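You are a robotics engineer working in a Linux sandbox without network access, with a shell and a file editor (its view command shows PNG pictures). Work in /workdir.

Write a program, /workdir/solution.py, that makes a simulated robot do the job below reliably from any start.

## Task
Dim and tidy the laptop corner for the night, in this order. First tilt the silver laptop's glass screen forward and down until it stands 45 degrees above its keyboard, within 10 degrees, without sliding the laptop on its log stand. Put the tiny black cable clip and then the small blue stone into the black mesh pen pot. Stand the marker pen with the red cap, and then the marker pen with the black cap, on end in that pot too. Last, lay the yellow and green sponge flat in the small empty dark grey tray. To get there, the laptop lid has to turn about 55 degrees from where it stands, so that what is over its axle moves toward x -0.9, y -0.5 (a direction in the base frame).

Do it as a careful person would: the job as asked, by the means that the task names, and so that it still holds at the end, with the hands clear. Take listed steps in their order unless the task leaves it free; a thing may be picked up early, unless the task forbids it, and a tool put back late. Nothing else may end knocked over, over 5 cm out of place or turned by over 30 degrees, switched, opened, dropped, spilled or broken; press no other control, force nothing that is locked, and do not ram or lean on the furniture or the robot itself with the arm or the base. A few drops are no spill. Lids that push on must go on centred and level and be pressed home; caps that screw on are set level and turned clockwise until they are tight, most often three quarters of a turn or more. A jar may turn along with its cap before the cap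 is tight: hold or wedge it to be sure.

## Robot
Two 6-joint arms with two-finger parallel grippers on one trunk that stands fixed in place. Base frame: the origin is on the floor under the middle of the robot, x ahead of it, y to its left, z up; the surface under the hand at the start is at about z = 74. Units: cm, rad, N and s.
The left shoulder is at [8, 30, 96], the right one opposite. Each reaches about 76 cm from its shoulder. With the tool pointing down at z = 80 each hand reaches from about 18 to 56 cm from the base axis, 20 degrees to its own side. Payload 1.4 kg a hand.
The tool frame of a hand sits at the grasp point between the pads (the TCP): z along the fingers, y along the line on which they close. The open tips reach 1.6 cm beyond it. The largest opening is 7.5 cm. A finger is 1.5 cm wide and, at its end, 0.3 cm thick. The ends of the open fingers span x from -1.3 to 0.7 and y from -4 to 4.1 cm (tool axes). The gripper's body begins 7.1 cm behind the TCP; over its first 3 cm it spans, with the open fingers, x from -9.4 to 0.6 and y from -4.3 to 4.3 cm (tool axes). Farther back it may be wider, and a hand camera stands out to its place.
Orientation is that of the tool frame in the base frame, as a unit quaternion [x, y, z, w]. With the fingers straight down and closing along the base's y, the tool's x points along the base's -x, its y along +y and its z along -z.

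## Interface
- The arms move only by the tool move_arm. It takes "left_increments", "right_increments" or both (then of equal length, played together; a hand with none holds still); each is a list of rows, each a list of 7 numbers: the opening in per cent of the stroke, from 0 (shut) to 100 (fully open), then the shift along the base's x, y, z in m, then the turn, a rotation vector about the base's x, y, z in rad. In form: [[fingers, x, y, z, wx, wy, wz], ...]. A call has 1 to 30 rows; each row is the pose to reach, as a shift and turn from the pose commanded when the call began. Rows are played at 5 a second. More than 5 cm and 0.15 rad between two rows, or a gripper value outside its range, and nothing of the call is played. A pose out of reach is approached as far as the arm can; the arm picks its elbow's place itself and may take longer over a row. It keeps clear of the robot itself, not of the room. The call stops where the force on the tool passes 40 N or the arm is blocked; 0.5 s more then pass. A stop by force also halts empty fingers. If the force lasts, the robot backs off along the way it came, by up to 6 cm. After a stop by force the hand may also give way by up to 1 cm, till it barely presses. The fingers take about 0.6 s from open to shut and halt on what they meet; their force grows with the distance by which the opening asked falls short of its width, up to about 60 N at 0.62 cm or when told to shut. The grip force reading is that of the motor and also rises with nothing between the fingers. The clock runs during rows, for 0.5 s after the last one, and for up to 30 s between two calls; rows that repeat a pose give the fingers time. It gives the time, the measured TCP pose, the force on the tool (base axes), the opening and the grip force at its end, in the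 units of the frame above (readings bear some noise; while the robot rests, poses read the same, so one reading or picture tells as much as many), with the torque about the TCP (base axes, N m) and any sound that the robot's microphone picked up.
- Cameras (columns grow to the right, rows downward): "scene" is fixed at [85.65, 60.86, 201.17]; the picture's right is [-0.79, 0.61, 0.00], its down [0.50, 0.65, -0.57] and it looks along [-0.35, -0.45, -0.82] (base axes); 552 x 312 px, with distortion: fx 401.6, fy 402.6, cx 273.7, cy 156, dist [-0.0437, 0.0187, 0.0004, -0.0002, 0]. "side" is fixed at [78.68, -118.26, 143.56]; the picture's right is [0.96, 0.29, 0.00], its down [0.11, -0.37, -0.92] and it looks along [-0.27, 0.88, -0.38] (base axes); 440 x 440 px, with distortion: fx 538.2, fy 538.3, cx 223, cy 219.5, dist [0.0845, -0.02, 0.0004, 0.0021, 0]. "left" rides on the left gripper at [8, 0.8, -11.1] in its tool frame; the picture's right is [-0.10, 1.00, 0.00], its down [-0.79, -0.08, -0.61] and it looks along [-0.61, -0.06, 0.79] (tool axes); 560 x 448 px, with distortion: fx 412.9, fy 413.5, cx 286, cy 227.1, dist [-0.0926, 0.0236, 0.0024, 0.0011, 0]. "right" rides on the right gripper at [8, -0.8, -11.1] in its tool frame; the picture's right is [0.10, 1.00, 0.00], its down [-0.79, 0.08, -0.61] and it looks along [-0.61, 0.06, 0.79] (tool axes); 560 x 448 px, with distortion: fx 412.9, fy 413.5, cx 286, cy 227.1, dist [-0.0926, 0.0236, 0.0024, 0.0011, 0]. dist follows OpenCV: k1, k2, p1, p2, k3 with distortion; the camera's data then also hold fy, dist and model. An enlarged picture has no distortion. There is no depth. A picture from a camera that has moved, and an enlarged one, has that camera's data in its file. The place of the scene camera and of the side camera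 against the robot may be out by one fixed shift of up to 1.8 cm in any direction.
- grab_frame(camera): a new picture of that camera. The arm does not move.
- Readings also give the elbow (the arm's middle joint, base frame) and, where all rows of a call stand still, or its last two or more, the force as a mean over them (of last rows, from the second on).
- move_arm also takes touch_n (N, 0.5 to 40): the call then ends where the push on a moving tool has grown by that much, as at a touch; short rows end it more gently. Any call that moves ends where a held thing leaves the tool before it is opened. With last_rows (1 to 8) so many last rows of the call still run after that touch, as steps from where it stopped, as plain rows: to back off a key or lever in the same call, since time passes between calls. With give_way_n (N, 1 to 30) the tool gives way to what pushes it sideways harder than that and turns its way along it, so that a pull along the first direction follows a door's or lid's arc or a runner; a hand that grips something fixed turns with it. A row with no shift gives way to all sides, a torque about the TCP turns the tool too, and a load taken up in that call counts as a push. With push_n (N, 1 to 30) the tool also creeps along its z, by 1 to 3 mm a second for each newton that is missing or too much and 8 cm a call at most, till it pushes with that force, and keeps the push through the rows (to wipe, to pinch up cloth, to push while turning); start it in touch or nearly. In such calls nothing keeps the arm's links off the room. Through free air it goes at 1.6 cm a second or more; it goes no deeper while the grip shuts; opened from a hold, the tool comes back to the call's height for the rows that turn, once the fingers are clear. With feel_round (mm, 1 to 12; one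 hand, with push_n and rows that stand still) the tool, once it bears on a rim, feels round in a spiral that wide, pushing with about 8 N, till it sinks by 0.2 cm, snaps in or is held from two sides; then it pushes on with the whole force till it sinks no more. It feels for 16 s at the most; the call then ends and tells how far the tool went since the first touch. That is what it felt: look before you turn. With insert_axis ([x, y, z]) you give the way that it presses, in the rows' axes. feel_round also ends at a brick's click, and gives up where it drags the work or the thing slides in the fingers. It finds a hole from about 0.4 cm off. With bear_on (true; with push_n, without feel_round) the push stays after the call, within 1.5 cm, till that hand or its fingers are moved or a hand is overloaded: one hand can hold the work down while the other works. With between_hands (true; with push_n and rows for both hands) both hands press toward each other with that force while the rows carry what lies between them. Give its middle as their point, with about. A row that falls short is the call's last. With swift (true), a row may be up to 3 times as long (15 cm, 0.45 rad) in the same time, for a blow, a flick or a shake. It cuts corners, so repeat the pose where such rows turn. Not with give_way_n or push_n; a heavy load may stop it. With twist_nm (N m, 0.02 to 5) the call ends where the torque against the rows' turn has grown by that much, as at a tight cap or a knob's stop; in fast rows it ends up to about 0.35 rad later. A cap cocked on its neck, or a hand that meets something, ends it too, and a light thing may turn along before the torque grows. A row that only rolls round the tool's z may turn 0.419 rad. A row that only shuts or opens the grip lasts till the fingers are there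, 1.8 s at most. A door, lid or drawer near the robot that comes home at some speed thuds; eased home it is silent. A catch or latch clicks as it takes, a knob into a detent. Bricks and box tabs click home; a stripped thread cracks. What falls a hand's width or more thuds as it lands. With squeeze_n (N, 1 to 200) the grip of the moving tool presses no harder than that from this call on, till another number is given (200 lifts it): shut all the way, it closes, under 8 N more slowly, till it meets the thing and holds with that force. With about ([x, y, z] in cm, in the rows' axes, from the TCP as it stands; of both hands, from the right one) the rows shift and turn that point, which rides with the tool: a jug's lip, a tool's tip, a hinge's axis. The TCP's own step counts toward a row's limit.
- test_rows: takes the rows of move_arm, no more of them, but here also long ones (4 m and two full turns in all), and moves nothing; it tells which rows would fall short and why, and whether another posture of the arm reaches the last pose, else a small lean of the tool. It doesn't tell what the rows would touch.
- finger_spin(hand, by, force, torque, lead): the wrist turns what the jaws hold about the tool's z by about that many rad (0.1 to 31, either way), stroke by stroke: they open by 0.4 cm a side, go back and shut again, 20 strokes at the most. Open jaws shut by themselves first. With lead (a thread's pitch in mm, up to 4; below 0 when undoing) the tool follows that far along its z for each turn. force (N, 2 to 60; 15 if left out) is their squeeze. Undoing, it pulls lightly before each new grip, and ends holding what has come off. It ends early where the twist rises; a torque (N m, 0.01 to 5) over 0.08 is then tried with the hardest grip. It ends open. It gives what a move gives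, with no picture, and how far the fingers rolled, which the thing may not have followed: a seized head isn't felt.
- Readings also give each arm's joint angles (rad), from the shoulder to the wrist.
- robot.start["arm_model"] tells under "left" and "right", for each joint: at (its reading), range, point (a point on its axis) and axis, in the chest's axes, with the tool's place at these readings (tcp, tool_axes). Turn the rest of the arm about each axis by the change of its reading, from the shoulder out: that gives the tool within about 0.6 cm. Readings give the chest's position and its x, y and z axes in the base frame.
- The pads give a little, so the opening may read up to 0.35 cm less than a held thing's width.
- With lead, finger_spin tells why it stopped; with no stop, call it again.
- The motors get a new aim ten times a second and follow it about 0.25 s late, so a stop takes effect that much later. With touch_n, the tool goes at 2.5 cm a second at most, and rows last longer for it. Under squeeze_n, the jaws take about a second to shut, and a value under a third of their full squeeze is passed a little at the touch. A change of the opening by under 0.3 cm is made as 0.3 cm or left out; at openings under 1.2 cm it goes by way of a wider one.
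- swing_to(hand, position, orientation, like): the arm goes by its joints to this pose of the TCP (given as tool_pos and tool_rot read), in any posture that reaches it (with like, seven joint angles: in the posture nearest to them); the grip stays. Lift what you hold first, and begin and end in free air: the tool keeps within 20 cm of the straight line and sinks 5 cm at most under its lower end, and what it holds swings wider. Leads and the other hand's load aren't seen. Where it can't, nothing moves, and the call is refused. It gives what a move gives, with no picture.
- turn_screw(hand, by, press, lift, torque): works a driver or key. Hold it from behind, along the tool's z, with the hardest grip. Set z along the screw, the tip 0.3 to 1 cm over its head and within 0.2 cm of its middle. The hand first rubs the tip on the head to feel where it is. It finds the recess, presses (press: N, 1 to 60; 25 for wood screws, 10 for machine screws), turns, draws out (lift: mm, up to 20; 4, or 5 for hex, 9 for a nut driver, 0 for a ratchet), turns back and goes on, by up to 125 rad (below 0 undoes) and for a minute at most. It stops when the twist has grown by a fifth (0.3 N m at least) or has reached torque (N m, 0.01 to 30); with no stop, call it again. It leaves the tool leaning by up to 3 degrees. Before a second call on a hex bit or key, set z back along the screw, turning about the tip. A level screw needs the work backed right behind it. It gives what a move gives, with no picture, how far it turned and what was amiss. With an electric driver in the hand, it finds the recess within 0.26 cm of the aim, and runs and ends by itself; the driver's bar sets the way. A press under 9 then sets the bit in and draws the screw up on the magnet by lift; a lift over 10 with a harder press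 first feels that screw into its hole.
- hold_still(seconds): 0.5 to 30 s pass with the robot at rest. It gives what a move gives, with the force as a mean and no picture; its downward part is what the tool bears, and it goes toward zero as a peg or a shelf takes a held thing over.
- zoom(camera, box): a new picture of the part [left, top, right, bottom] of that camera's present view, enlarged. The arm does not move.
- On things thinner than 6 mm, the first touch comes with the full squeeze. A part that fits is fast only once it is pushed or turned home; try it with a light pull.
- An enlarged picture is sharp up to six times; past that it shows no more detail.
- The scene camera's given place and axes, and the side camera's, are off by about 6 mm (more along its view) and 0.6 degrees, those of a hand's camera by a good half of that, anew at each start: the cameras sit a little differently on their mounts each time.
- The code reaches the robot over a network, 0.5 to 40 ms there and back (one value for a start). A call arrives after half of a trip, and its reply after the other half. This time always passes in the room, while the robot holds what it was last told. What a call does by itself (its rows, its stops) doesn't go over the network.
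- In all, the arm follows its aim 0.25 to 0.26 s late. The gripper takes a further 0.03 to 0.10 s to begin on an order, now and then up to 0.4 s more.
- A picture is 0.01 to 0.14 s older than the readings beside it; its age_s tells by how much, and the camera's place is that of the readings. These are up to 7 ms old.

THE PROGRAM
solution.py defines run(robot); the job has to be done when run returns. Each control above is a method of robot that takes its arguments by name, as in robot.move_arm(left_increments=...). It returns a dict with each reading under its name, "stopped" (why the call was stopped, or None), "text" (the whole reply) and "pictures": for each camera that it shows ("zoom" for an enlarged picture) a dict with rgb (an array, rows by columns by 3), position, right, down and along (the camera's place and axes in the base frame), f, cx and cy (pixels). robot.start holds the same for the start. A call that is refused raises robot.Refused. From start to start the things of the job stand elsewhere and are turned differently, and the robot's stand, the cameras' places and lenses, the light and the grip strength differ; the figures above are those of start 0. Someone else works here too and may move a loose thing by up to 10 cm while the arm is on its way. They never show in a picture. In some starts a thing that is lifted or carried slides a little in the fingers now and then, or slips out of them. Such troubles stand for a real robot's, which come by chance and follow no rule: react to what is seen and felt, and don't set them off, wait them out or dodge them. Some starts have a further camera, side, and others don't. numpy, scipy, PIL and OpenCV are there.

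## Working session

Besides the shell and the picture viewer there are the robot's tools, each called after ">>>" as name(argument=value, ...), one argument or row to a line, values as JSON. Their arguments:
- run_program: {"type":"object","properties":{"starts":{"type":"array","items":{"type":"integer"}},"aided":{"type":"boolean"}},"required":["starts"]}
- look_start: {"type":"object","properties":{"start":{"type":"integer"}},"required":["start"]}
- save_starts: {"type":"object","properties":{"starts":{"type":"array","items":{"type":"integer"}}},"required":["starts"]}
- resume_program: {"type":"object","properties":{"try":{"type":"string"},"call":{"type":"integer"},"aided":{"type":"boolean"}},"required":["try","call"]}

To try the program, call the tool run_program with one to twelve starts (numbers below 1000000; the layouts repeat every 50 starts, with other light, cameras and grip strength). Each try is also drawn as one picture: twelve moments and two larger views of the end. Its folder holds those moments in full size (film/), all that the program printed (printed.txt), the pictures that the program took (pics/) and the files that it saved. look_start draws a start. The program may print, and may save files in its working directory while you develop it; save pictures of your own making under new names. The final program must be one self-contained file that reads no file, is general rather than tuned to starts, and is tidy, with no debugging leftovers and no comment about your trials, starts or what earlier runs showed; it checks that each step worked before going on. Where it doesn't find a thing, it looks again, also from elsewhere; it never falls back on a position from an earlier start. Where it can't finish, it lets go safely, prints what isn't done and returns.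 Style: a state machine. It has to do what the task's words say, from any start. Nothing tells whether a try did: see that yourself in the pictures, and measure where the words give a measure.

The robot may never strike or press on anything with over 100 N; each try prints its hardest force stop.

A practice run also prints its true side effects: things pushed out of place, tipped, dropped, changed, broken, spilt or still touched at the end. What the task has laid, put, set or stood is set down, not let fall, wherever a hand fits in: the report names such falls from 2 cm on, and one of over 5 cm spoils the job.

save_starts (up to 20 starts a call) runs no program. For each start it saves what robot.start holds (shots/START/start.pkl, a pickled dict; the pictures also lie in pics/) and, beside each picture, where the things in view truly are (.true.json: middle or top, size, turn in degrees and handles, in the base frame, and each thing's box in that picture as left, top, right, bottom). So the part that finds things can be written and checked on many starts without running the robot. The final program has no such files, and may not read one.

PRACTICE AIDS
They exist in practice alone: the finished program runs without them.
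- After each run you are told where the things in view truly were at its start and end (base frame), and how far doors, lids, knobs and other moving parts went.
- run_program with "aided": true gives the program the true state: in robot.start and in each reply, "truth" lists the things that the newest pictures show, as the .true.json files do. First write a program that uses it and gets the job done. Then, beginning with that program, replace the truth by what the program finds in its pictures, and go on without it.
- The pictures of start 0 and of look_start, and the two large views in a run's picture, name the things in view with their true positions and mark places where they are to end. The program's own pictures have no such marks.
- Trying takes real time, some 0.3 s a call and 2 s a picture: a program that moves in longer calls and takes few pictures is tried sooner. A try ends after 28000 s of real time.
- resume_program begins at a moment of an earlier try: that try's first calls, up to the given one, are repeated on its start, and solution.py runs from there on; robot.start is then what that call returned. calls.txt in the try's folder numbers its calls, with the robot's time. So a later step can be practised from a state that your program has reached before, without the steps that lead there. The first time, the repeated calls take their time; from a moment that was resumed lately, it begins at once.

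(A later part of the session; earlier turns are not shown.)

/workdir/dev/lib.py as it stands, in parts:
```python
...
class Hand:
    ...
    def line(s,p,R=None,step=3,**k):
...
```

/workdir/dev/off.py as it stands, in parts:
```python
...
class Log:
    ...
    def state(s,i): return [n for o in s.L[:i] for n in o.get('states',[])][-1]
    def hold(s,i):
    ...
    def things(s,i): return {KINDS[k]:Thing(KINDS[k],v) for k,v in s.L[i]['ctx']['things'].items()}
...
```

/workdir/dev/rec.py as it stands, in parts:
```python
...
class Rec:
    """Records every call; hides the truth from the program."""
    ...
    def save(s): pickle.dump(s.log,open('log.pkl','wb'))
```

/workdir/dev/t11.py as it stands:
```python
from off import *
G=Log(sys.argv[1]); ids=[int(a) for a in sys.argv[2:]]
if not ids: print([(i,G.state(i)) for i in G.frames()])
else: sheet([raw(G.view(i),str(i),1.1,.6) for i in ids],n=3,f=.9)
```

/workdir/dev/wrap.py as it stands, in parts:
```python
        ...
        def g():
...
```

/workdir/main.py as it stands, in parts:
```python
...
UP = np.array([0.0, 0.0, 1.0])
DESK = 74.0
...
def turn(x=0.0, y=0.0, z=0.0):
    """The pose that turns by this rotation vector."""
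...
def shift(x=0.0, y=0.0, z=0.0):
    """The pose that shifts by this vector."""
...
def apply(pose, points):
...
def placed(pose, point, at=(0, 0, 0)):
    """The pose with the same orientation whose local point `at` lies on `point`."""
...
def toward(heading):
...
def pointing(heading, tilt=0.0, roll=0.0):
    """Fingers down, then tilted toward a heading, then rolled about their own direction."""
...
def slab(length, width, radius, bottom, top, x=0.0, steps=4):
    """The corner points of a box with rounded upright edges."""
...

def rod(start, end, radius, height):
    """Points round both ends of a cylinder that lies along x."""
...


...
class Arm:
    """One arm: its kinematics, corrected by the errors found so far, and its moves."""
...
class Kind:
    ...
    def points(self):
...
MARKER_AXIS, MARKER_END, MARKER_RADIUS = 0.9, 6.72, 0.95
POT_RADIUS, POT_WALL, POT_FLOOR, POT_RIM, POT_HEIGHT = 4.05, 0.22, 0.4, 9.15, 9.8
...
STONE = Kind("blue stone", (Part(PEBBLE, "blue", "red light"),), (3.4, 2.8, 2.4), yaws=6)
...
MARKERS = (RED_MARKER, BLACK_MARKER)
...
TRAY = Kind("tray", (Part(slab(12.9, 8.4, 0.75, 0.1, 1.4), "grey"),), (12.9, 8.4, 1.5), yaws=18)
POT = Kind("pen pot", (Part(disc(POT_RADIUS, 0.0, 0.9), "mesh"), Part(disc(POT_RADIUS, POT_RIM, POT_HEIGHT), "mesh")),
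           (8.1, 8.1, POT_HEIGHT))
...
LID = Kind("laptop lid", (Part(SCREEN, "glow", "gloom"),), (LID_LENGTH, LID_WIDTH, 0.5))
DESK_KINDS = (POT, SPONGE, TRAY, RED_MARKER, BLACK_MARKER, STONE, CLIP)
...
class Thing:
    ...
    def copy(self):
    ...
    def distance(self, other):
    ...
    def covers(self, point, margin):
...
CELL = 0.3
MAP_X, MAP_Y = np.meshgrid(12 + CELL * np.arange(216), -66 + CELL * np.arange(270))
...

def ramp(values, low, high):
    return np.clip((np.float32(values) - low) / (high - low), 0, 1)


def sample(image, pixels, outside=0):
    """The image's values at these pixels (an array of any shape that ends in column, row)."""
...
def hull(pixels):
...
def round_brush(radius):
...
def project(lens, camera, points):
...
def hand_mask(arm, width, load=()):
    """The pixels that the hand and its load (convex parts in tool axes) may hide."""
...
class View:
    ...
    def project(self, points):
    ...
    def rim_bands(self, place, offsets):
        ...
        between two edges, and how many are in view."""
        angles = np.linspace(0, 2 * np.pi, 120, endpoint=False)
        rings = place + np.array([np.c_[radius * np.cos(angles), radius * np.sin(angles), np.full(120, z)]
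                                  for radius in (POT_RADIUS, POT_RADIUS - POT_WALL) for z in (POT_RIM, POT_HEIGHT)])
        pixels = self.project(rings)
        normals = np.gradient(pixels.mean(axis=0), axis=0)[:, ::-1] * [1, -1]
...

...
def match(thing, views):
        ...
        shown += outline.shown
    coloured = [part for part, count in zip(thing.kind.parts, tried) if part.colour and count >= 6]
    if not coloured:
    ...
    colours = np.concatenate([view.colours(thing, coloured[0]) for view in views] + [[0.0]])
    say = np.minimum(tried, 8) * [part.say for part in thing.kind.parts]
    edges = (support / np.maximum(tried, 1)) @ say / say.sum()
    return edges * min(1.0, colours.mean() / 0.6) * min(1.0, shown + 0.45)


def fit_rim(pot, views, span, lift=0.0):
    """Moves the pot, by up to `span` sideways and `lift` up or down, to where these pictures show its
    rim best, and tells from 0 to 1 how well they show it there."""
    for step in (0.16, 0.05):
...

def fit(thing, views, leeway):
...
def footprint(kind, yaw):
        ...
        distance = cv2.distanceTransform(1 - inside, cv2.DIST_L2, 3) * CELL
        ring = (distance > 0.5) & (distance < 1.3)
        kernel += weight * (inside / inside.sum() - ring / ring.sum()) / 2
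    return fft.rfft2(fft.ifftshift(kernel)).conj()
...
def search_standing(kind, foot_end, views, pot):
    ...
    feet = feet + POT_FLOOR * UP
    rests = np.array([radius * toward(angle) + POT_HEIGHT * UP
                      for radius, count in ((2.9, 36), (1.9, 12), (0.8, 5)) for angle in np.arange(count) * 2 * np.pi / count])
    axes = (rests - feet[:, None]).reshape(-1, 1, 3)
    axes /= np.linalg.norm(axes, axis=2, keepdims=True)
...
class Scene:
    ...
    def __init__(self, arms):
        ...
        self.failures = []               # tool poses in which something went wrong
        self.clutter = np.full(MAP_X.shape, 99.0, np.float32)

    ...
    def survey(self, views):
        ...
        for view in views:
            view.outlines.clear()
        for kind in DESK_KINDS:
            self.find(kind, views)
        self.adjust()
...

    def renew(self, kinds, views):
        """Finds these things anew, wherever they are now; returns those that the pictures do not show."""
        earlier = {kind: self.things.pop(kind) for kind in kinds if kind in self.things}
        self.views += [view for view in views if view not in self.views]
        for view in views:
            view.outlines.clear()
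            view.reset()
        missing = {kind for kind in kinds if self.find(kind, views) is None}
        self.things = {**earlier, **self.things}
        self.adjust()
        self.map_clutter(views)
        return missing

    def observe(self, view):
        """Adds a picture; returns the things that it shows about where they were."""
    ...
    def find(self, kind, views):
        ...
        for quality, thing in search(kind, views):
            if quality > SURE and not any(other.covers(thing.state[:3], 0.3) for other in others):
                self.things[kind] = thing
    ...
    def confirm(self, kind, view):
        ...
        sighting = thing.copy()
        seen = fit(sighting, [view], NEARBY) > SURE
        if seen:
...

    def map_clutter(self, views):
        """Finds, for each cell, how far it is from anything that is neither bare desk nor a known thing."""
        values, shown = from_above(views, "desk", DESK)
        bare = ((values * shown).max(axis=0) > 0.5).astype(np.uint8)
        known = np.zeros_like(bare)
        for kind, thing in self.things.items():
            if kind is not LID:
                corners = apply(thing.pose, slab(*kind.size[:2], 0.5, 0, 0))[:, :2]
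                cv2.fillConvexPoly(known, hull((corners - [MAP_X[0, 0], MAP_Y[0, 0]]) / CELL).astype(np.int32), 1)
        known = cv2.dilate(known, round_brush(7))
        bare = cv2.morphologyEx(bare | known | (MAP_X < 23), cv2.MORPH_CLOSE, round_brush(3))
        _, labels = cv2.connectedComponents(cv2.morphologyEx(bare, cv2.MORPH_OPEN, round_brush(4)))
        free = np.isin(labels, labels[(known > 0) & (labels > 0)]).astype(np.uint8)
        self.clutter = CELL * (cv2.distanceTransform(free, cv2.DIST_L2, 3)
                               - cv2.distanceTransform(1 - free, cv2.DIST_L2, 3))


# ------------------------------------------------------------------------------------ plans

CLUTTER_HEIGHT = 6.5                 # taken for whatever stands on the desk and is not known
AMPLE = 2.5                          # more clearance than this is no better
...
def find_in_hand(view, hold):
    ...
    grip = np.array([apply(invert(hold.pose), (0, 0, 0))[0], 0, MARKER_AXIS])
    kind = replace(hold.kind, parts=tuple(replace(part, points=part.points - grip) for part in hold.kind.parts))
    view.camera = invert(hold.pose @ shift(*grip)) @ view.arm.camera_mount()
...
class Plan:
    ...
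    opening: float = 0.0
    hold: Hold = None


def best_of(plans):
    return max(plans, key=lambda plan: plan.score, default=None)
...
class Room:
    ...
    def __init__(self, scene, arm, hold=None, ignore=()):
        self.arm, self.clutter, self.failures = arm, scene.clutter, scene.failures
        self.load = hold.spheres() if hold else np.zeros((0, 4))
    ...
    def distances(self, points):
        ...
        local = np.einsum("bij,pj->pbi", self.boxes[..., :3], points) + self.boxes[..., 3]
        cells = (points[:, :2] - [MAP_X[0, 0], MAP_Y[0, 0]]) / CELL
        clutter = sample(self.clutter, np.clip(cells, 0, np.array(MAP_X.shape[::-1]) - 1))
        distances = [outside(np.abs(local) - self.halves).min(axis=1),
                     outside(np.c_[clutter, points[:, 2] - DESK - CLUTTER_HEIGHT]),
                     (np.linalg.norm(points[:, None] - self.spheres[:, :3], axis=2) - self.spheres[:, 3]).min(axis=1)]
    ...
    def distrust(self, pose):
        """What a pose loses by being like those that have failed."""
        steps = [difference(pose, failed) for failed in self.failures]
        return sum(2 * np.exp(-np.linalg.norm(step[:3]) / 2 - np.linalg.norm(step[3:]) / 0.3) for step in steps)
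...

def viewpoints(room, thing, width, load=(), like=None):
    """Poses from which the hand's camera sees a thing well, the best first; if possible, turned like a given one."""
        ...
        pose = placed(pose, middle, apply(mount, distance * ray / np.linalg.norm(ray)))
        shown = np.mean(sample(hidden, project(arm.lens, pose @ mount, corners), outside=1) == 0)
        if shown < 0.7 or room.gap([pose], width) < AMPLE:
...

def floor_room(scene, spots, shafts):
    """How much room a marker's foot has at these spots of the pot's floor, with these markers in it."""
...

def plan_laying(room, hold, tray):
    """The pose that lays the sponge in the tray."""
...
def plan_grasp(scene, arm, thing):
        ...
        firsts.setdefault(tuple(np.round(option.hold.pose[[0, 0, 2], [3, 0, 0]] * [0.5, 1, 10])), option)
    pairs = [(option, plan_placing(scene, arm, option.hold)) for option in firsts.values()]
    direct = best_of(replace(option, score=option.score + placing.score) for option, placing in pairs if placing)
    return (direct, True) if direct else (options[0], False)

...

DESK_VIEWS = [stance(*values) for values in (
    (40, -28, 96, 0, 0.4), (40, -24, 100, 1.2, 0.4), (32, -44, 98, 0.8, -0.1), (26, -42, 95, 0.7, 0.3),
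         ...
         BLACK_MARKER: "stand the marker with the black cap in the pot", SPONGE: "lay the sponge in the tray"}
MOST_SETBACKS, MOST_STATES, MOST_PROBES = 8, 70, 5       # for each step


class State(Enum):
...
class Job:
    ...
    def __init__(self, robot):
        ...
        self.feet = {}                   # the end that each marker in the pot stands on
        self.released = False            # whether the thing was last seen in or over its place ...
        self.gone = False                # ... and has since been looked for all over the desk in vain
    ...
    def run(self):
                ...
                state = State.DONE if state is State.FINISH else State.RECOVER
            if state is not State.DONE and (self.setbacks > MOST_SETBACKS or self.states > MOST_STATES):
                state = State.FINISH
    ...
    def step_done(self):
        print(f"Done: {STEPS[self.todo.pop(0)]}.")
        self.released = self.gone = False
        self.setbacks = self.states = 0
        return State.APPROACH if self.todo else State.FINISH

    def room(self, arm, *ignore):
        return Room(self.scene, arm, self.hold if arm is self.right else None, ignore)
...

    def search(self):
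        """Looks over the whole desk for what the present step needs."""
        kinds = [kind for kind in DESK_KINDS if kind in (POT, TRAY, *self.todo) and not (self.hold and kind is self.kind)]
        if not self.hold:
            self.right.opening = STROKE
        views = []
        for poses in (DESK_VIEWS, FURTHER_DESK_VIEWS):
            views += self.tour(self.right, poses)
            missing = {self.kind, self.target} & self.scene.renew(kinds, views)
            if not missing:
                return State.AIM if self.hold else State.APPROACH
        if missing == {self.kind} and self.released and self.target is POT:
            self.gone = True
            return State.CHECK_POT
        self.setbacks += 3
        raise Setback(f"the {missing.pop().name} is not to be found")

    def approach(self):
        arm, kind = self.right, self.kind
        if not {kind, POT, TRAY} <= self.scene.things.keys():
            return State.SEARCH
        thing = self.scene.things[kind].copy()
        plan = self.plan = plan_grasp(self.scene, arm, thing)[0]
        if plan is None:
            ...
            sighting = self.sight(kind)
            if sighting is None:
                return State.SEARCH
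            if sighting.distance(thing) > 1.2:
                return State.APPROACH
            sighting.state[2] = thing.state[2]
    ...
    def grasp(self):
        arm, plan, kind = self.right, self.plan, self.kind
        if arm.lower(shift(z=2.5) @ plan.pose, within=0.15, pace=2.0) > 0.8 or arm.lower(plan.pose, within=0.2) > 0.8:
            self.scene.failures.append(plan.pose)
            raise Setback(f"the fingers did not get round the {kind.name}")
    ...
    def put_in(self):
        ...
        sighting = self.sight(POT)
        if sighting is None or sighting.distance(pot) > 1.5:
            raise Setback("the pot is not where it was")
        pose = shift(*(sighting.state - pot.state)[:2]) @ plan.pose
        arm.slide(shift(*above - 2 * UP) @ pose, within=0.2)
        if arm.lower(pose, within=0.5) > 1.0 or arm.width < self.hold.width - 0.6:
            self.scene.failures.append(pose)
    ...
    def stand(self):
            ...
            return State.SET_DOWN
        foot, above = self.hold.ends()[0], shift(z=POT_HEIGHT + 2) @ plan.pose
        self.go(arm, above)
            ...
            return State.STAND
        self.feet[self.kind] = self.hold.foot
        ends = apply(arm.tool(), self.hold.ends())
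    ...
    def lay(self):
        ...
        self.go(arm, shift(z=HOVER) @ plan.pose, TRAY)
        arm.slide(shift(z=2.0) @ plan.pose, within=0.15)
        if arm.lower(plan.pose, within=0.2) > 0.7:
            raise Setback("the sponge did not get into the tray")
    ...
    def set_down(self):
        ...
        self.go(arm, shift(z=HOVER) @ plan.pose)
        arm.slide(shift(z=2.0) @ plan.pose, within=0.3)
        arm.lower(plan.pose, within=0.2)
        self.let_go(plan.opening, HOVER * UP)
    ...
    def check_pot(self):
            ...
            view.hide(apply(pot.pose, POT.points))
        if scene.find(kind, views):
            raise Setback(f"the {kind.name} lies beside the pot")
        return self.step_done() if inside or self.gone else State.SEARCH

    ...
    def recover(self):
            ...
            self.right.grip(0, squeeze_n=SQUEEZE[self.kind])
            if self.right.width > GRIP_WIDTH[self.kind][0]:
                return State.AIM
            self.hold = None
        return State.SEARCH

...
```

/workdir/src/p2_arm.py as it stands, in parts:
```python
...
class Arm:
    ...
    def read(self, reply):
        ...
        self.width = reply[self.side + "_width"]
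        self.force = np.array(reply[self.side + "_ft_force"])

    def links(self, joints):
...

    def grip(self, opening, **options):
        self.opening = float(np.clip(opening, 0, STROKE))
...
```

View /workdir/view/a.png

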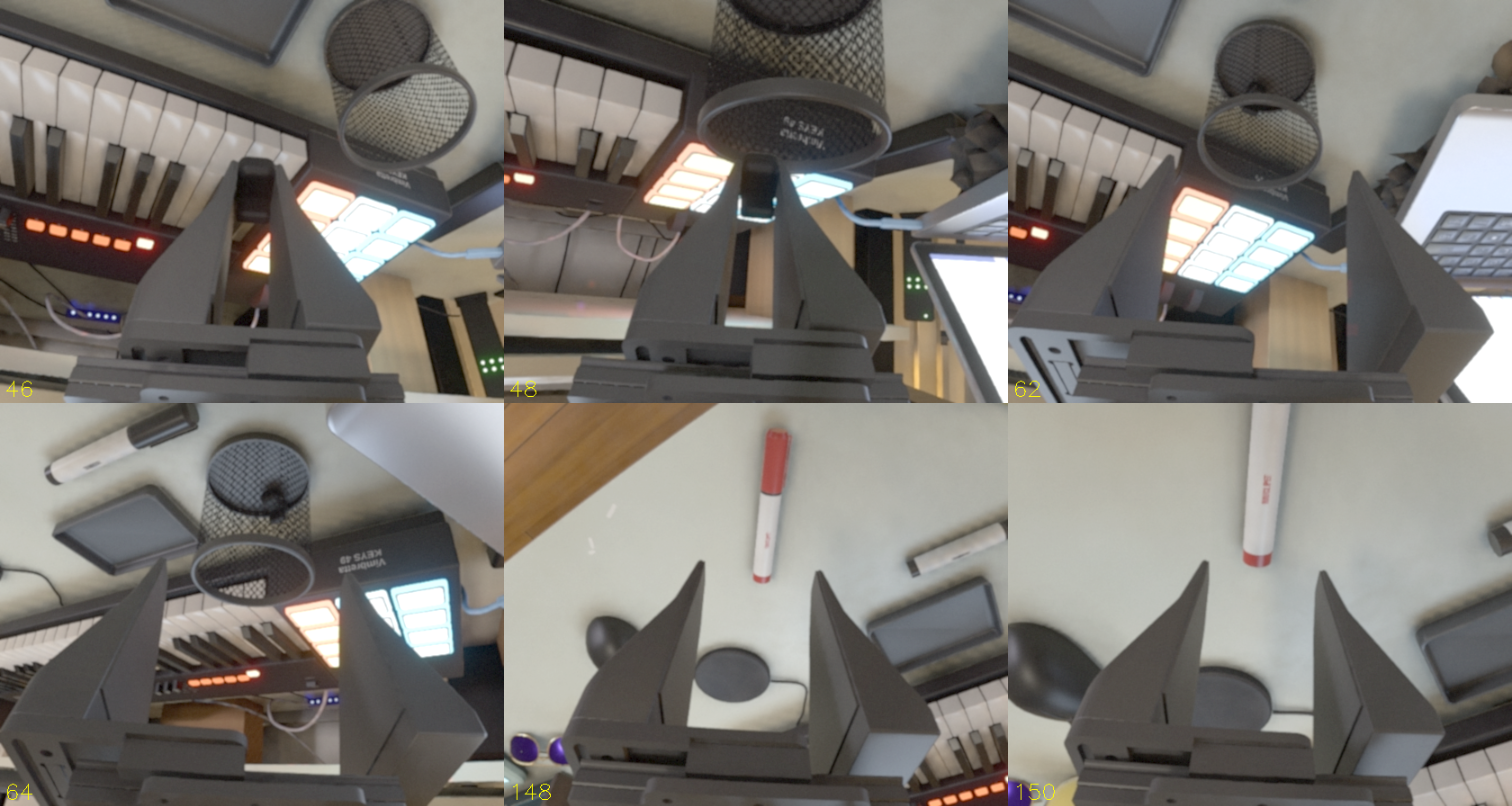

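```bash
cd /workdir/dev && cat > t25.py <<'EOF'
from off import *
G=Log(sys.argv[1]); ctx=None
for i,o in enumerate(G.L):
    if 'ctx' in o: fi=i
    if i>1 and G.state(i)=='stand' and o['name']=='move_arm' and G.hold(fi):
        c=G.L[fi]['ctx']; a=Arm(G.rb,'right'); a.calibrate(c['errors']); a.read(o['r']); h=G.hold(fi); e=apply(a.tool(),h.ends()); pot=G.things(fi)[POT].state[:3]
        T=o['r']['truth']; tp=[np.array(t['centre']) for t in T if t['name']=='pen pot' and 'centre' in t]
        if not tp or e[0][2]>85: continue
        tp=tp[0]*[1,1,0]+[0,0,74]; g=lambda n:[np.array(t['centre'])-tp for t in T if t['name']==n and 'centre' in t]
        M=sorted(g('marker pen'),key=lambda m:np.linalg.norm(m-(e.mean(0)-pot)))
        print(i,'foot',e[0]-pot,'head',e[1]-pot,'mid err',M[0]-(e.mean(0)-pot),'| pot',tp[:2],'stone',*g('blue stone'),'clip',*g('cable clip'),'other',*[m for m in M[1:] if abs(m[0])<4],np.array(o['r']['right_ft_force']))
EOF
python3 t25.py 015_start0; python3 t11.py 015_start0 211 213 225 255 257 233
```

```text
203 foot [ 1.41 -1.85 10.47] head [ 2.08  0.12 23.75] mid err [ 0.05  0.06 -0.21] | pot [ 56.8 -14.3] stone [-1.8  0.4  1.6] clip [2.2 0.9 1.5] other [ 0.2 -1.1  1.4]
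204 foot [ 1.44 -1.66  3.77] head [ 2.14  0.3  17.05] mid err [ 0.11  0.18 -0.11] | pot [ 56.8 -14.3] stone [-1.8  0.4  1.6] clip [2.2 0.9 1.5] other [ 0.2 -0.6  2.2]
205 foot [ 1.26 -1.83  3.58] head [ 2.    0.18 16.85] mid err [ 0.07  0.22 -0.11] | pot [ 56.8 -14.3] stone [-1.8  0.4  1.6] clip [2.2 0.9 1.5] other [0.3 1.2 1.2]
206 foot [ 1.39 -1.76  0.79] head [ 2.08  0.12 14.08] mid err [-0.13  0.22 -0.24] | pot [ 56.9 -14.3] stone [-1.9  0.4  1.6] clip [2.1 1.  1.5] other [-1.1  0.5  2.4]
208 foot [ 1.59 -1.72  0.58] head [ 1.96  0.06 13.9 ] mid err [-0.08  0.63 -0.04] | pot [ 56.9 -14.3] stone [-1.9  0.4  1.6] clip [2.1 1.  1.5] other [-1.2  0.1  1.8]
209 foot [ 1.34 -1.43  5.28] head [ 1.91  0.4  18.58] mid err [-2.23  0.91 -5.43] | pot [ 56.9 -14.3] stone [-1.9  0.4  1.6] clip [2.  1.3 1.5] other [ 0.5 -0.8 -3. ]
228 foot [-1.1  -2.18 10.44] head [-2.46 -0.07 23.64] mid err [-0.12  0.23  0.46] | pot [ 56.9 -14.3] stone [-1.9  0.4  1.6] clip [2.  1.3 1.5] other [-0.6  0.4  6.5] [-0.1 -1.6  2.6]
229 foot [-1.05 -1.98  3.5 ] head [-2.34  0.11 16.71] mid err [-0.    0.24  0.29] | pot [ 56.9 -14.3] stone [-1.9  0.4  1.6] clip [2.  1.3 1.5] other [-0.4  0.5  6.5] [0.  0.  1.9]
230 foot [ 0.23 -1.82  2.43] head [-1.94  0.11 15.55] mid err [-0.84 -0.05  0.41] | pot [ 57.7 -13.9] stone [-1.8  0.3  1.7] clip [1.9 1.3 1.5] other [0.  0.7 6.5] [-3.5 -0.9  4.6]
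231 foot [ 0.74 -2.09  2.24] head [-1.49  0.   15.33] mid err [-0.82 -0.26  0.41] | pot [ 57.7 -13.8] stone [-1.4 -0.1  2.1] clip [2.  1.2 1.5] other [0.4 0.8 6.6] [-2.5 -1.   5.8]
232 foot [ 0.89 -2.18  2.29] head [-1.44 -0.08 15.36] mid err [-0.83 -0.17  0.37] | pot [ 57.7 -13.8] stone [-1.3 -0.1  2.1] clip [2.  1.3 1.5] other [0.4 0.8 6.6] [ 0.1 -0.1  3.4]
234 foot [-2.65 -2.31  9.78] head [-3.06 -0.13 23.03] mid err [-0.25  0.62  0.39] | pot [ 57.  -14.5] stone [-1.5  0.1  1.6] clip [2.  1.2 1.5] other [0.4 0.8 6.6] [-0.1  0.3 -2.5]
237 foot [ 1.49  2.01 10.62] head [ 2.68 -0.12 23.83] mid err [-0.18  0.65  0.37] | pot [ 57.  -14.5] stone [-1.5  0.1  1.6] clip [2.  1.2 1.5] other [0.4 0.8 6.6] [-0.1 -0.2  2.2]
238 foot [ 1.17  2.11 10.27] head [ 2.37 -0.01 23.48] mid err [-0.17  0.45  0.42] | pot [ 57.  -14.5] stone [-1.5  0.1  1.6] clip [2.  1.2 1.5] other [0.4 0.8 6.6] [-0.6 -0.9  2.2]
239 foot [1.12 2.31 3.83] head [ 2.38  0.14 17.03] mid err [-1.75 -0.92  0.37] | pot [ 58.7 -13.2] stone [-1.4  0.4  1.6] clip [2.2 0.9 1.5] other [-1.3 -0.6  6.6] [0.  0.  1.6]
240 foot [2.5  2.35 2.5 ] head [ 2.88  0.11 15.74] mid err [-1.69 -0.83  0.48] | pot [ 58.6 -13.2] stone [-0.7  0.5  2.1] clip [2.2 0.8 1.5] other [-0.4 -0.4  6.8] [-1.1  0.1  3.6]
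241 foot [2.77 2.35 2.31] head [ 3.05  0.15 15.56] mid err [-1.71 -0.85  0.56] | pot [ 58.6 -13.2] stone [-0.5  0.5  2.2] clip [2.3 0.8 1.5] other [-0.1 -0.6  6.9] [-2.8 -0.1  8.1]
242 foot [2.86 2.36 2.42] head [ 3.07  0.15 15.67] mid err [-1.76 -0.86  0.46] | pot [ 58.6 -13.2] stone [-2.   0.8  1.6] clip [2.3 0.8 1.5] other [-0.5  0.3  6.5] [-2.2 -1.7  3.6]
244 foot [-0.27  1.71  9.4 ] head [ 1.89 -0.16 22.54] mid err [-1.61 -0.67  0.13] | pot [ 58.5 -13.2] stone [-2.   0.8  1.6] clip [1.9 0.7 1.5] other [-1.7 -1.1  6.9] [-0.1 -0.3 -3.5]
248 foot [ 1.93 -1.16 10.03] head [ 1.79  1.29 23.25] mid err [-1.66 -0.57  0.16] | pot [ 58.5 -13.2] stone [-2.   0.8  1.6] clip [1.9 0.7 1.5] other [-0.5  0.3  6.6] [ 0.5 -0.1  2.4]
249 foot [ 2.24 -1.02  3.61] head [ 2.02  1.44 16.82] mid err [-1.53 -0.71  0.18] | pot [ 58.5 -13.2] stone [-2.   0.8  1.6] clip [1.9 0.7 1.5] other [-1.1  0.4  6.6] [ 0.2 -0.4  1.7]
250 foot [ 2.19 -1.11  0.49] head [ 1.98  1.33 13.7 ] mid err [-1.58 -0.61  0.1 ] | pot [ 58.5 -13.2] stone [-2.   0.8  1.6] clip [1.9 0.8 1.5] other [-1.3  0.5  6.7] [-1.  -0.1  1.9]
252 foot [ 2.31 -1.17  0.32] head [ 2.04  1.25 13.54] mid err [-1.58  1.36 -0.13] | pot [ 58.5 -13.2] stone [-2.   0.8  1.6] clip [2.  1.2 1.5] other [-1.3  0.5  6.7] [0.2 0.3 1.9]
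253 foot [ 1.72 -0.29  4.93] head [ 1.69  2.12 18.15] mid err [-1.11  0.48 -4.74] | pot [ 58.5 -13.2] stone [-2.   0.8  1.6] clip [2.  1.2 1.5] other [-1.3  0.5  6.7] [-0.3 -0.7 -2.5]
```

View /workdir/view/a.png

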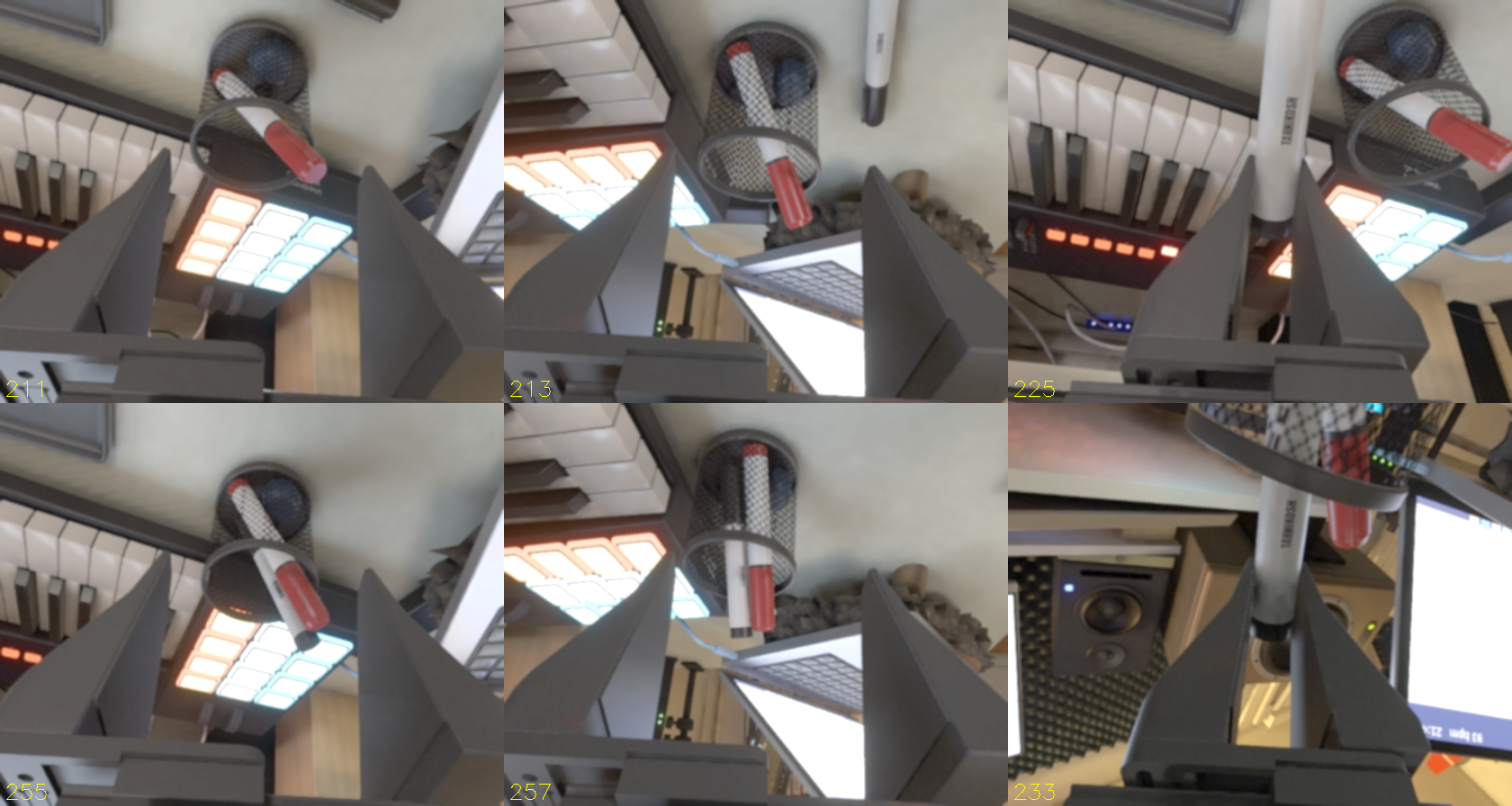

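```bash
cd /workdir && cat > dev/ed.py <<'EOF'
G,A,V,S,P,J=('/workdir/src/'+n for n in('p1_geometry.py','p2_arm.py','p3_vision.py','p4_scene.py','p5_plans.py','p6_job.py'))
def sub(f,a,b,n=1):
    s=open(f).read(); assert s.count(a)>=1,(f,a); open(f,'w').write(s.replace(a,b,n))
def between(f,a,b,new):
    s=open(f).read(); i=s.index(a); j=s.index(b,i+1); open(f,'w').write(s[:i]+new+s[j:])
EOF
PYTHONPATH=dev python3 - <<'EOF'
from ed import *
sub(G,'''def rod(''','''def ring(radius, count, height=0.0):
    """Evenly spread points on a level circle."""
    angles = np.linspace(0, 2 * np.pi, count, endpoint=False)
    return np.c_[radius * np.cos(angles), radius * np.sin(angles), np.full(count, height)]


def rod(''')
sub(A,'''        self.force = np.array(reply[self.side + "_ft_force"])
''','''        self.time = reply["time"]
''')
sub(A,'''    def grip(self''','''    def descend(self, poses, within=0.2):
        """Lowers through these poses, each of which corrects the error at the one before, and tells by how
        much it fell short of the last."""
        if all(self.lower(pose, within=0.9, pace=1.6) < 0.9 for pose in poses[:-1]):
            return self.lower(poses[-1], within)
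        return max(1.0, np.linalg.norm(self.tool()[:3, 3] - poses[-1][:3, 3]))

    def grip(self''')
# vision
sub(V,'''        angles = np.linspace(0, 2 * np.pi, 120, endpoint=False)
        rings = place + np.array([np.c_[radius * np.cos(angles), radius * np.sin(angles), np.full(120, z)]
                                  for radius in (POT_RADIUS, POT_RADIUS - POT_WALL) for z in (POT_RIM, POT_HEIGHT)])
''','''        rings = place + np.array([ring(radius, 120, z) for radius in (POT_RADIUS, POT_RADIUS - POT_WALL)
                                  for z in (POT_RIM, POT_HEIGHT)])
''')
sub(V,'''    rests = np.array([radius * toward(angle) + POT_HEIGHT * UP
                      for radius, count in ((2.9, 36), (1.9, 12), (0.8, 5)) for angle in np.arange(count) * 2 * np.pi / count])
''','''    rests = np.r_[ring(2.9, 36, POT_HEIGHT), ring(1.9, 12, POT_HEIGHT), ring(0.8, 5, POT_HEIGHT)]
''')
sub(V,"        ring = (distance > 0.5) & (distance < 1.3)\n        kernel += weight * (inside / inside.sum() - ring / ring.sum()) / 2","        around = (distance > 0.5) & (distance < 1.3)\n        kernel += weight * (inside / inside.sum() - around / around.sum()) / 2")
between(V,'''    coloured = [part for part, count in zip(thing.kind.parts, tried)''','''

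def fit_rim''','''    say = np.minimum(tried, 8) * [part.say for part in thing.kind.parts]
    edges = (support / np.maximum(tried, 1)) @ say / max(say.sum(), 1) * min(1.0, shown + 0.45)
    if not any(part.colour for part in thing.kind.parts):
        return edges
    coloured = [part for part, count in zip(thing.kind.parts, tried) if part.colour and count >= 6]
    colours = [view.colours(thing, part) for view in views for part in coloured[:1]]
    return edges * min(1.0, np.concatenate(colours + [[0.0]]).mean() / 0.6)
''')
sub(P,"replace(part, points=part.points - grip)","replace(part, points=part.points - grip, colour=None)")
# scene
sub(S,'''        self.clutter = np.full''','''        self.bare = MAP_X < 23           # the cells of the map in which the desk has been seen
        self.clutter = np.full''')
sub(S,'''            view.outlines.clear()
        for kind in DESK_KINDS:''','''            view.outlines.clear()
        self.map_clutter(views)
        for kind in DESK_KINDS:''')
between(S,"    def renew(","    def observe(",'''    def renew(self, kinds, views):
        """Finds these things anew, wherever they are now; returns those that the pictures do not show."""
        earlier = {kind: self.things.pop(kind) for kind in kinds if kind in self.things}
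        self.map_clutter(views)
        missing = {kind for kind in DESK_KINDS if kind in kinds and self.find(kind, views) is None}
        self.things = {**earlier, **self.things}
        self.adjust()
        self.map_clutter(views)
        return missing

''')
sub(S,'''            if quality > SURE and not any(other.covers(thing.state[:3], 0.3) for other in others):''','''            on_desk = self.from_clutter(thing.state[None, :3])[0] > -kind.size[1] / 2 - 1.2
            if quality > SURE and on_desk and not any(other.covers(thing.state[:3], 0.3) for other in others):''')
sub(S,"seen = fit(sighting, [view], NEARBY) > SURE","seen = fit(sighting, [view], NEARBY) > SURE * (0.6 if kind in MARKERS else 0.9)")
s=open(S).read(); i=s.index("    def map_clutter(")
open(S,'w').write(s[:i]+'''    def map_clutter(self, views):
        """Finds, for each cell, how far it is from anything that is neither bare desk nor a known thing."""
        values, shown = from_above(views, "desk", DESK)
        known = np.zeros(MAP_X.shape, np.uint8)
        for kind, thing in self.things.items():
            if kind is not LID:
                corners = apply(thing.pose, slab(*kind.size[:2], 0.5, 0, 0))[:, :2]
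                cv2.fillConvexPoly(known, hull(cells_at(corners)).astype(np.int32), 1)
        self.bare |= ((values * shown).max(axis=0) > 0.5) | (cv2.dilate(known, round_brush(7)) > 0)
        bare = cv2.morphologyEx(self.bare.astype(np.uint8), cv2.MORPH_CLOSE, round_brush(3))
        _, labels = cv2.connectedComponents(cv2.morphologyEx(bare, cv2.MORPH_OPEN, round_brush(4)))
        free = (labels == labels[0, 0]).astype(np.uint8)
        self.clutter = CELL * (cv2.distanceTransform(free, cv2.DIST_L2, 3)
                               - cv2.distanceTransform(1 - free, cv2.DIST_L2, 3))

    def from_clutter(self, points):
        """How far these points are from clutter, as seen from above; below 0 within it."""
        return sample(self.clutter, np.clip(cells_at(points), 0, np.array(MAP_X.shape[::-1]) - 1))

''')
sub(V,'''def ramp(values''','''def cells_at(points):
    return (points[:, :2] - [MAP_X[0, 0], MAP_Y[0, 0]]) / CELL


def ramp(values''')
sub(P,"self.arm, self.clutter, self.failures = arm, scene.clutter, scene.failures","self.arm, self.scene = arm, scene")
sub(P,'''        cells = (points[:, :2] - [MAP_X[0, 0], MAP_Y[0, 0]]) / CELL
        clutter = sample(self.clutter, np.clip(cells, 0, np.array(MAP_X.shape[::-1]) - 1))
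''','')
sub(P,"outside(np.c_[clutter, points","outside(np.c_[self.scene.from_clutter(points), points")
sub(P,"for failed in self.failures]","for failed in self.scene.failures]")
sub(P,'''def viewpoints(room''','''def share_in_view(arm, pose, hidden, points):
    """The share of these points that the camera would show in a pose of the tool."""
    return np.mean(sample(hidden, project(arm.lens, pose @ arm.camera_mount(), points), outside=1) == 0)


def viewpoints(room''')
sub(P,"shown = np.mean(sample(hidden, project(arm.lens, pose @ mount, corners), outside=1) == 0)","shown = share_in_view(arm, pose, hidden, corners)")
between(P,"def floor_room(","def plan_laying(",'''def floor_room(scene, spots):
    """How much room a marker's foot has at these spots of the pot's floor."""
    taken = [(*spot, 1.6 if kind is STONE else 1.2) for kind, spot in scene.lying.items()]
    taken = np.array(taken + [(*spot, 0.6) for spot in scene.blocked] + [(99, 99, 0)])
    return (np.linalg.norm(spots[:, None, :2] - taken[:, :2], axis=2) - taken[:, 2]).min(axis=1) - MARKER_RADIUS


def way_in(spot, entry):
    """The places, from the pot's middle, through which a marker's foot goes from over the rim to the floor."""
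    return np.array([entry + 2.2 * UP, entry + 0.5 * UP, (entry + spot) / 2 + 1.7 * UP, spot + 3.2 * UP, spot])


def stances(scene, bearing):
    """The ways in which a marker may go into the pot, as (score, spot on the floor, point at the rim's
    level). A marker that is let go leans right across the pot, so the first leaves room beside that line."""
    spots = np.r_[ring(2.95, 24, POT_FLOOR), ring(1.4, 6, POT_FLOOR)]
    entries = np.r_[ring(2.1, 12, POT_HEIGHT), ring(1.1, 6, POT_HEIGHT)]
    free = np.minimum(floor_room(scene, spots), 1.3) - 0.3 * (np.linalg.norm(spots[:, :2], axis=1) < 2)
    found = []
    for (spot, room), entry in product(zip(spots, free), entries):
        lean, outward = entry - spot, spot[:2] / np.linalg.norm(spot[:2])
        if np.linalg.norm(lean[:2]) > 3.6:
            continue
        if scene.standing:
            swept = (way_in(spot, entry)[1:, None] + np.linspace(0, 1.4, 12)[:, None] * lean).reshape(-1, 1, 3)
            spare = np.linalg.norm(swept - np.vstack(list(scene.standing.values())), axis=2).min() - 2 * MARKER_RADIUS
            score = 3 * min(spare, 0.8)
        else:
            beside = np.abs(spots[:, :2] @ (outward[1], -outward[0])) - 2 * MARKER_RADIUS + 0.5
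            askew = np.linalg.norm(lean[:2] + 2.5 * outward)
            score = 2 * np.minimum(free, beside).max() - 0.4 * askew - max(outward @ toward(bearing)[:2], 0)
        found.append((3 * room + score, spot, entry))
    return sorted(found, key=lambda stance: -stance[0])


def plan_standing(scene, room, hold):
    """The poses that stand a marker on a free spot of the pot's floor."""
    middle, opening = room.pot.state[:3], hold.width + 1.6
    foot, head = hold.ends()
    axis, bearing = (head - foot) / np.linalg.norm(head - foot), room.bearing(middle)
    options = [(score - 0.5 * abs(turned), spot, entry, turned) for score, spot, entry in stances(scene, bearing)[:80]
               for turned in (0, -0.35, 0.35, -0.7, 0.7)]
    best = None
    for score, spot, entry, turned in sorted(options, key=lambda option: -option[0]):
        if best and best.score > score + 1.6:
            break
        pose = pointing(bearing + turned, np.arctan2(-axis[0], -axis[2]))
        pose = turn(*np.cross(pose[:3, :3] @ axis, (entry - spot) / np.linalg.norm(entry - spot))) @ pose
        way = [placed(pose, middle + place, foot) for place in way_in(spot, entry)]
        gap = room.gap(way[-1:], opening, landing=True)
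        if gap > 0.25 and room.gap(way[:-1], opening, landing=True) > 0.25:
            plan = Plan(score + 2 * min(gap, 1.0) - room.distrust(way[-1]), way[-1], opening, way=way)
            best = best_of(filter(None, (best, plan)))
    return best


''')
sub(P,'''    hold: Hold = None

''','''    hold: Hold = None
    way: list = None                 # the poses that lead there, if not straight down

''')
sub(P,'''    pairs = [(option, plan_placing(scene, arm, option.hold)) for option in firsts.values()]
    direct = best_of(replace(option, score=option.score + placing.score) for option, placing in pairs if placing)
''','''    pairs = ((option, plan_placing(scene, arm, option.hold)) for option in firsts.values())
    direct = best_of(islice((replace(option, score=option.score + placing.score) for option, placing in pairs if placing), 5))
''')
# job
between(J,"    def search(self):","    def approach(",'''    def search(self):
        """Looks over the desk, near the hand first, till it has found what is lost."""
        arm, scene, views = self.right, self.scene, []
        self.lost |= {POT, TRAY, POT if self.hold else self.kind} - scene.things.keys()
        if not self.hold:
            arm.opening = STROKE
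        hidden = hand_mask(arm, arm.opening, self.load)
        near = np.r_[ring(4, 6, DESK), ring(10, 12, DESK)] + arm.tool()[:3, 3] * [1, 1, 0]
        poses = sorted(DESK_VIEWS, key=lambda pose: -share_in_view(arm, pose, hidden, near))
        for view in self.tour(arm, poses + FURTHER_DESK_VIEWS):
            scene.observe(view)
            views.append(view)
            if len(views) % 2 == 0:
                self.lost = scene.renew(self.lost, views)
                if not self.lost:
                    return State.AIM if self.hold else State.APPROACH
        if self.lost == {self.kind} and self.released and self.target is POT:
            self.gone = True
            return State.CHECK_POT
        self.setbacks += 3
        raise Setback("not to be found: " + ", ".join(kind.name for kind in self.lost))

''')
sub(J,'''            if sighting is None:
                return State.SEARCH
''','''            if sighting is None:
                self.scene.failures.append(plan.pose)
                raise self.lose(kind)
''')
sub(J,'''        if arm.lower(shift(z=2.5) @ plan.pose, within=0.15, pace=2.0) > 0.8 or arm.lower(plan.pose, within=0.2) > 0.8:
''','''        if arm.descend(down_to(plan.pose, 4.0, 2.2)) > 0.8:
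''')
sub(J,'''        return State.SEARCH

    def put_in''','''        raise self.lose(self.target)

    def put_in''')
sub(J,'''        arm.slide(shift(*above - 2 * UP) @ pose, within=0.2)
        if arm.lower(pose, within=0.5) > 1.0 or''','''        if arm.descend(down_to(pose, above[2] - 1.3, above[2] - 2.6), within=0.5) >= 1.0 or''')
sub(J,'''        if sighting is None or sighting.distance(pot) > 1.5:
            raise Setback("the pot is not where it was")
        pose = shift(*(sighting.state - pot.state)[:2]) @ plan.pose''','''        if sighting is None and self.setbacks == 0 or sighting and sighting.distance(pot) > 1.5:
            raise Setback("the pot does not show under the hand")
        pose = shift(*((sighting or pot).state - pot.state)[:2]) @ plan.pose''')
between(J,"        foot, above = self.hold.ends()[0]","        self.feet[self.kind] = ",'''        foot = self.hold.ends()[0]
        self.go(arm, plan.way[0])
        self.released = True
        self.hold = find_in_hand(self.look(arm), self.hold)
        slipped = plan.pose[:3, :3] @ (self.hold.ends()[0] - foot)
        if np.linalg.norm(slipped) > 0.6:
            return State.STAND
        way = [shift(*-slipped) @ pose for pose in plan.way]
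        arm.slide(shift(z=0.7) @ way[1])
        arm.descend(way[1:], within=0.4)
        short = (arm.tool() - way[-1])[2, 3]
        print("short", round(short, 2), "spot", apply(plan.pose, foot) - scene.things[POT].state[:3], "score", round(plan.score, 1))
        inside = short < 3.2 and behind_mesh(self.look(arm), self.hold)
        if not inside or short > 0.8 and len(scene.blocked) < MOST_PROBES:
            arm.follow(arm.straight(arm.tool(), way[0]) or [arm.solve(way[0])], pace=2.0)
            if not inside:
                scene.failures.append(plan.pose)
                raise Setback(f"the {self.kind.name} did not get into the pot")
            scene.blocked.append((apply(plan.pose, foot) - scene.things[POT].state[:3])[:2])
            return State.AIM
''')
sub(J,'''        arm.slide(shift(z=2.0) @ plan.pose, within=0.15)
        if arm.lower(plan.pose, within=0.2) > 0.7:''','''        if arm.descend(down_to(plan.pose, 4.4, 3.0, 1.7), within=0.3) > 0.7:''')
sub(J,'''        arm.slide(shift(z=2.0) @ plan.pose, within=0.3)
        arm.lower(plan.pose, within=0.2)''','''        arm.descend(down_to(plan.pose, 3.5, 1.5), within=0.3)''')
sub(J,'''DESK_VIEWS = [''','''def down_to(pose, *heights):
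    return [shift(z=height) @ pose for height in (*heights, 0)]


DESK_VIEWS = [''')
sub(J,'''    def room(self''','''    def lose(self, kind):
        self.lost.add(kind)
        return Setback(f"the {kind.name} is not where it was")

    def room(self''')
sub(J,'''        self.released = False            #''','''        self.lost = set()                # the things that have to be searched for
        self.released = False            #''')
sub(J,'''            raise Setback("the pot is not where it was")
        scene.things[POT] = pot.copy()''','''            raise self.lose(POT)
        scene.things[POT] = pot.copy()''')
sub(J,'''        self.released = self.gone = False
''','''        self.released = self.gone = False
        self.lost.clear()
''')
sub(J,'''            if self.right.width > GRIP_WIDTH[self.kind][0]:
                return State.AIM
            self.hold = None
        return State.SEARCH''','''            if self.right.width < GRIP_WIDTH[self.kind][0]:
                self.hold = None
        if self.lost or not (self.hold or self.kind in self.scene.things):
            return State.SEARCH
        return State.AIM if self.hold else State.APPROACH''')
sub(J,'''            if state is not State.DONE and (self.setbacks > MOST_SETBACKS or self.states > MOST_STATES):''','''            spent = self.setbacks > MOST_SETBACKS or self.states > MOST_STATES or self.right.time > MOST_TIME
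            if spent and state is not State.DONE:''')
sub(J,'''# for each step
''','''# for each step
MOST_TIME = 1090.0
''')
sub(J,'''        if scene.find(kind, views):
            raise Setback(f"the {kind.name} lies beside the pot")
        return self.step_done() if inside or self.gone else State.SEARCH''','''        if scene.find(kind, views):
            raise Setback(f"the {kind.name} lies beside the pot")
        return self.step_done() if inside or self.gone else State.SEARCH''')
EOF
cat > dev/snap.py <<'EOF'
import pickle,io,main
from main import *
KINDS={k.name:k for k in (*DESK_KINDS,LID)}
def _state(v): return {k:x for k,x in v.__dict__.items() if k not in('rgb','maps','hidden')}
View.__getstate__=_state
def dumps(job):
    class P(pickle.Pickler):
        def persistent_id(s,o): return 'robot' if o is job.robot else o.name if isinstance(o,Kind) and KINDS.get(o.name) is o else None
    b=io.BytesIO(); P(b).dump({k:v for k,v in job.__dict__.items() if not callable(v) or k=='robot'}); return b.getvalue()
def loads(data,robot):
    class U(pickle.Unpickler):
        def persistent_load(s,p): return robot if p=='robot' else KINDS[p]
    return U(io.BytesIO(data)).load()
EOF
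cat > dev/wrap.py <<'EOF'
import sys,time,traceback,pickle,os,json,zlib; sys.path[:0]=['/workdir','/workdir/dev']
import numpy as np, main
from main import *
from rec import Rec
import snap
np.set_printoptions(precision=2,suppress=True,linewidth=170)
RESUME=None
def run(robot):
    R=Rec(robot); t0=time.process_time(); first=None
    if RESUME:
        first,data=pickle.load(open(f'/workdir/runs/{RESUME[0]}/snaps.pkl','rb'))[RESUME[1]][0]
        job=Job.__new__(Job); R.log[0]['origin']=RESUME
        job.__dict__.update(Job(Rec(type('R',(),dict(Refused=robot.Refused,start=pickle.load(open(f'/workdir/runs/{RESUME[0]}/start.pkl','rb')))))).__dict__)
        job.__dict__.update(snap.loads(zlib.decompress(data),R)); job.survey=lambda:State[first.upper()]
        pickle.dump(pickle.load(open(f'/workdir/runs/{RESUME[0]}/start.pkl','rb')),open('start.pkl','wb'))
    else: job=Job(R); pickle.dump(robot.start,open('start.pkl','wb'))
    snaps={}; base=RESUME[1] if RESUME else 0
    def traced(name):
        f=getattr(job,name)
        def g():
            print(f'[{base+len(R.log)-1} t{job.right.time:.0f}] {name}',end=' ' if QUIET else '\n')
            snaps.setdefault(base+len(R.log)-1,[]).append((name,zlib.compress(snap.dumps(job),1)))
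            R.log[-1].setdefault('states',[]).append(name); return f()
        setattr(job,name,g)
    QUIET=True
    for s in State:
        if s is not State.DONE: traced(s.name.lower())
    look=job.look
    def look2(arm):
        v=look(arm); h=job.hold
        R.log[-1]['ctx']=dict(side=arm.side,errors=arm.errors.copy(),mount=arm.mount,leeway=arm.mount_leeway,hold=h and (h.kind.name,h.pose,h.foot,h.width),things={k.name:t.state.copy() for k,t in job.scene.things.items()})
        return v
    job.look=look2
    try: job.run()
    except Exception: print(traceback.format_exc())
    finally: print('cpu',round(time.process_time()-t0),'calls',len(R.log)); R.save(); pickle.dump(snaps,open('snaps.pkl','wb'))
EOF
cat > build.sh <<'EOF'
#!/bin/sh
# ./build.sh [final | RUN CALL]
cd /workdir; cat src/p*.py > main.py; python3 -c "import ast;ast.parse(open('main.py').read())"
if [ "$1" = final ]; then cp main.py solution.py; else cp dev/wrap.py solution.py; fi
if [ -n "$2" ]; then sed -i "s/^RESUME=None/RESUME=('$1',$2)/" solution.py; fi
EOF
./build.sh; python3 -m pyflakes main.py 2>/dev/null | head; grep -n "time" dev/../start0/*.txt 2>/dev/null | head -2; python3 -c "
import pickle;d=pickle.load(open('/workdir/shots/0/start.pkl','rb'));print(d.keys())"
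```

```text
dict_keys(['stopped', 'text', 'time', 'left_tool_pos', 'left_tool_rot', 'left_ft_force', 'left_ft_torque', 'left_width', 'left_finger_force', 'left_joint angles', 'left_elbow', 'right_tool_pos', 'right_tool_rot', 'right_ft_force', 'right_ft_torque', 'right_width', 'right_finger_force', 'right_joint angles', 'right_elbow', 'chest position', 'chest axes', 'pictures', 'arm_model'])
```

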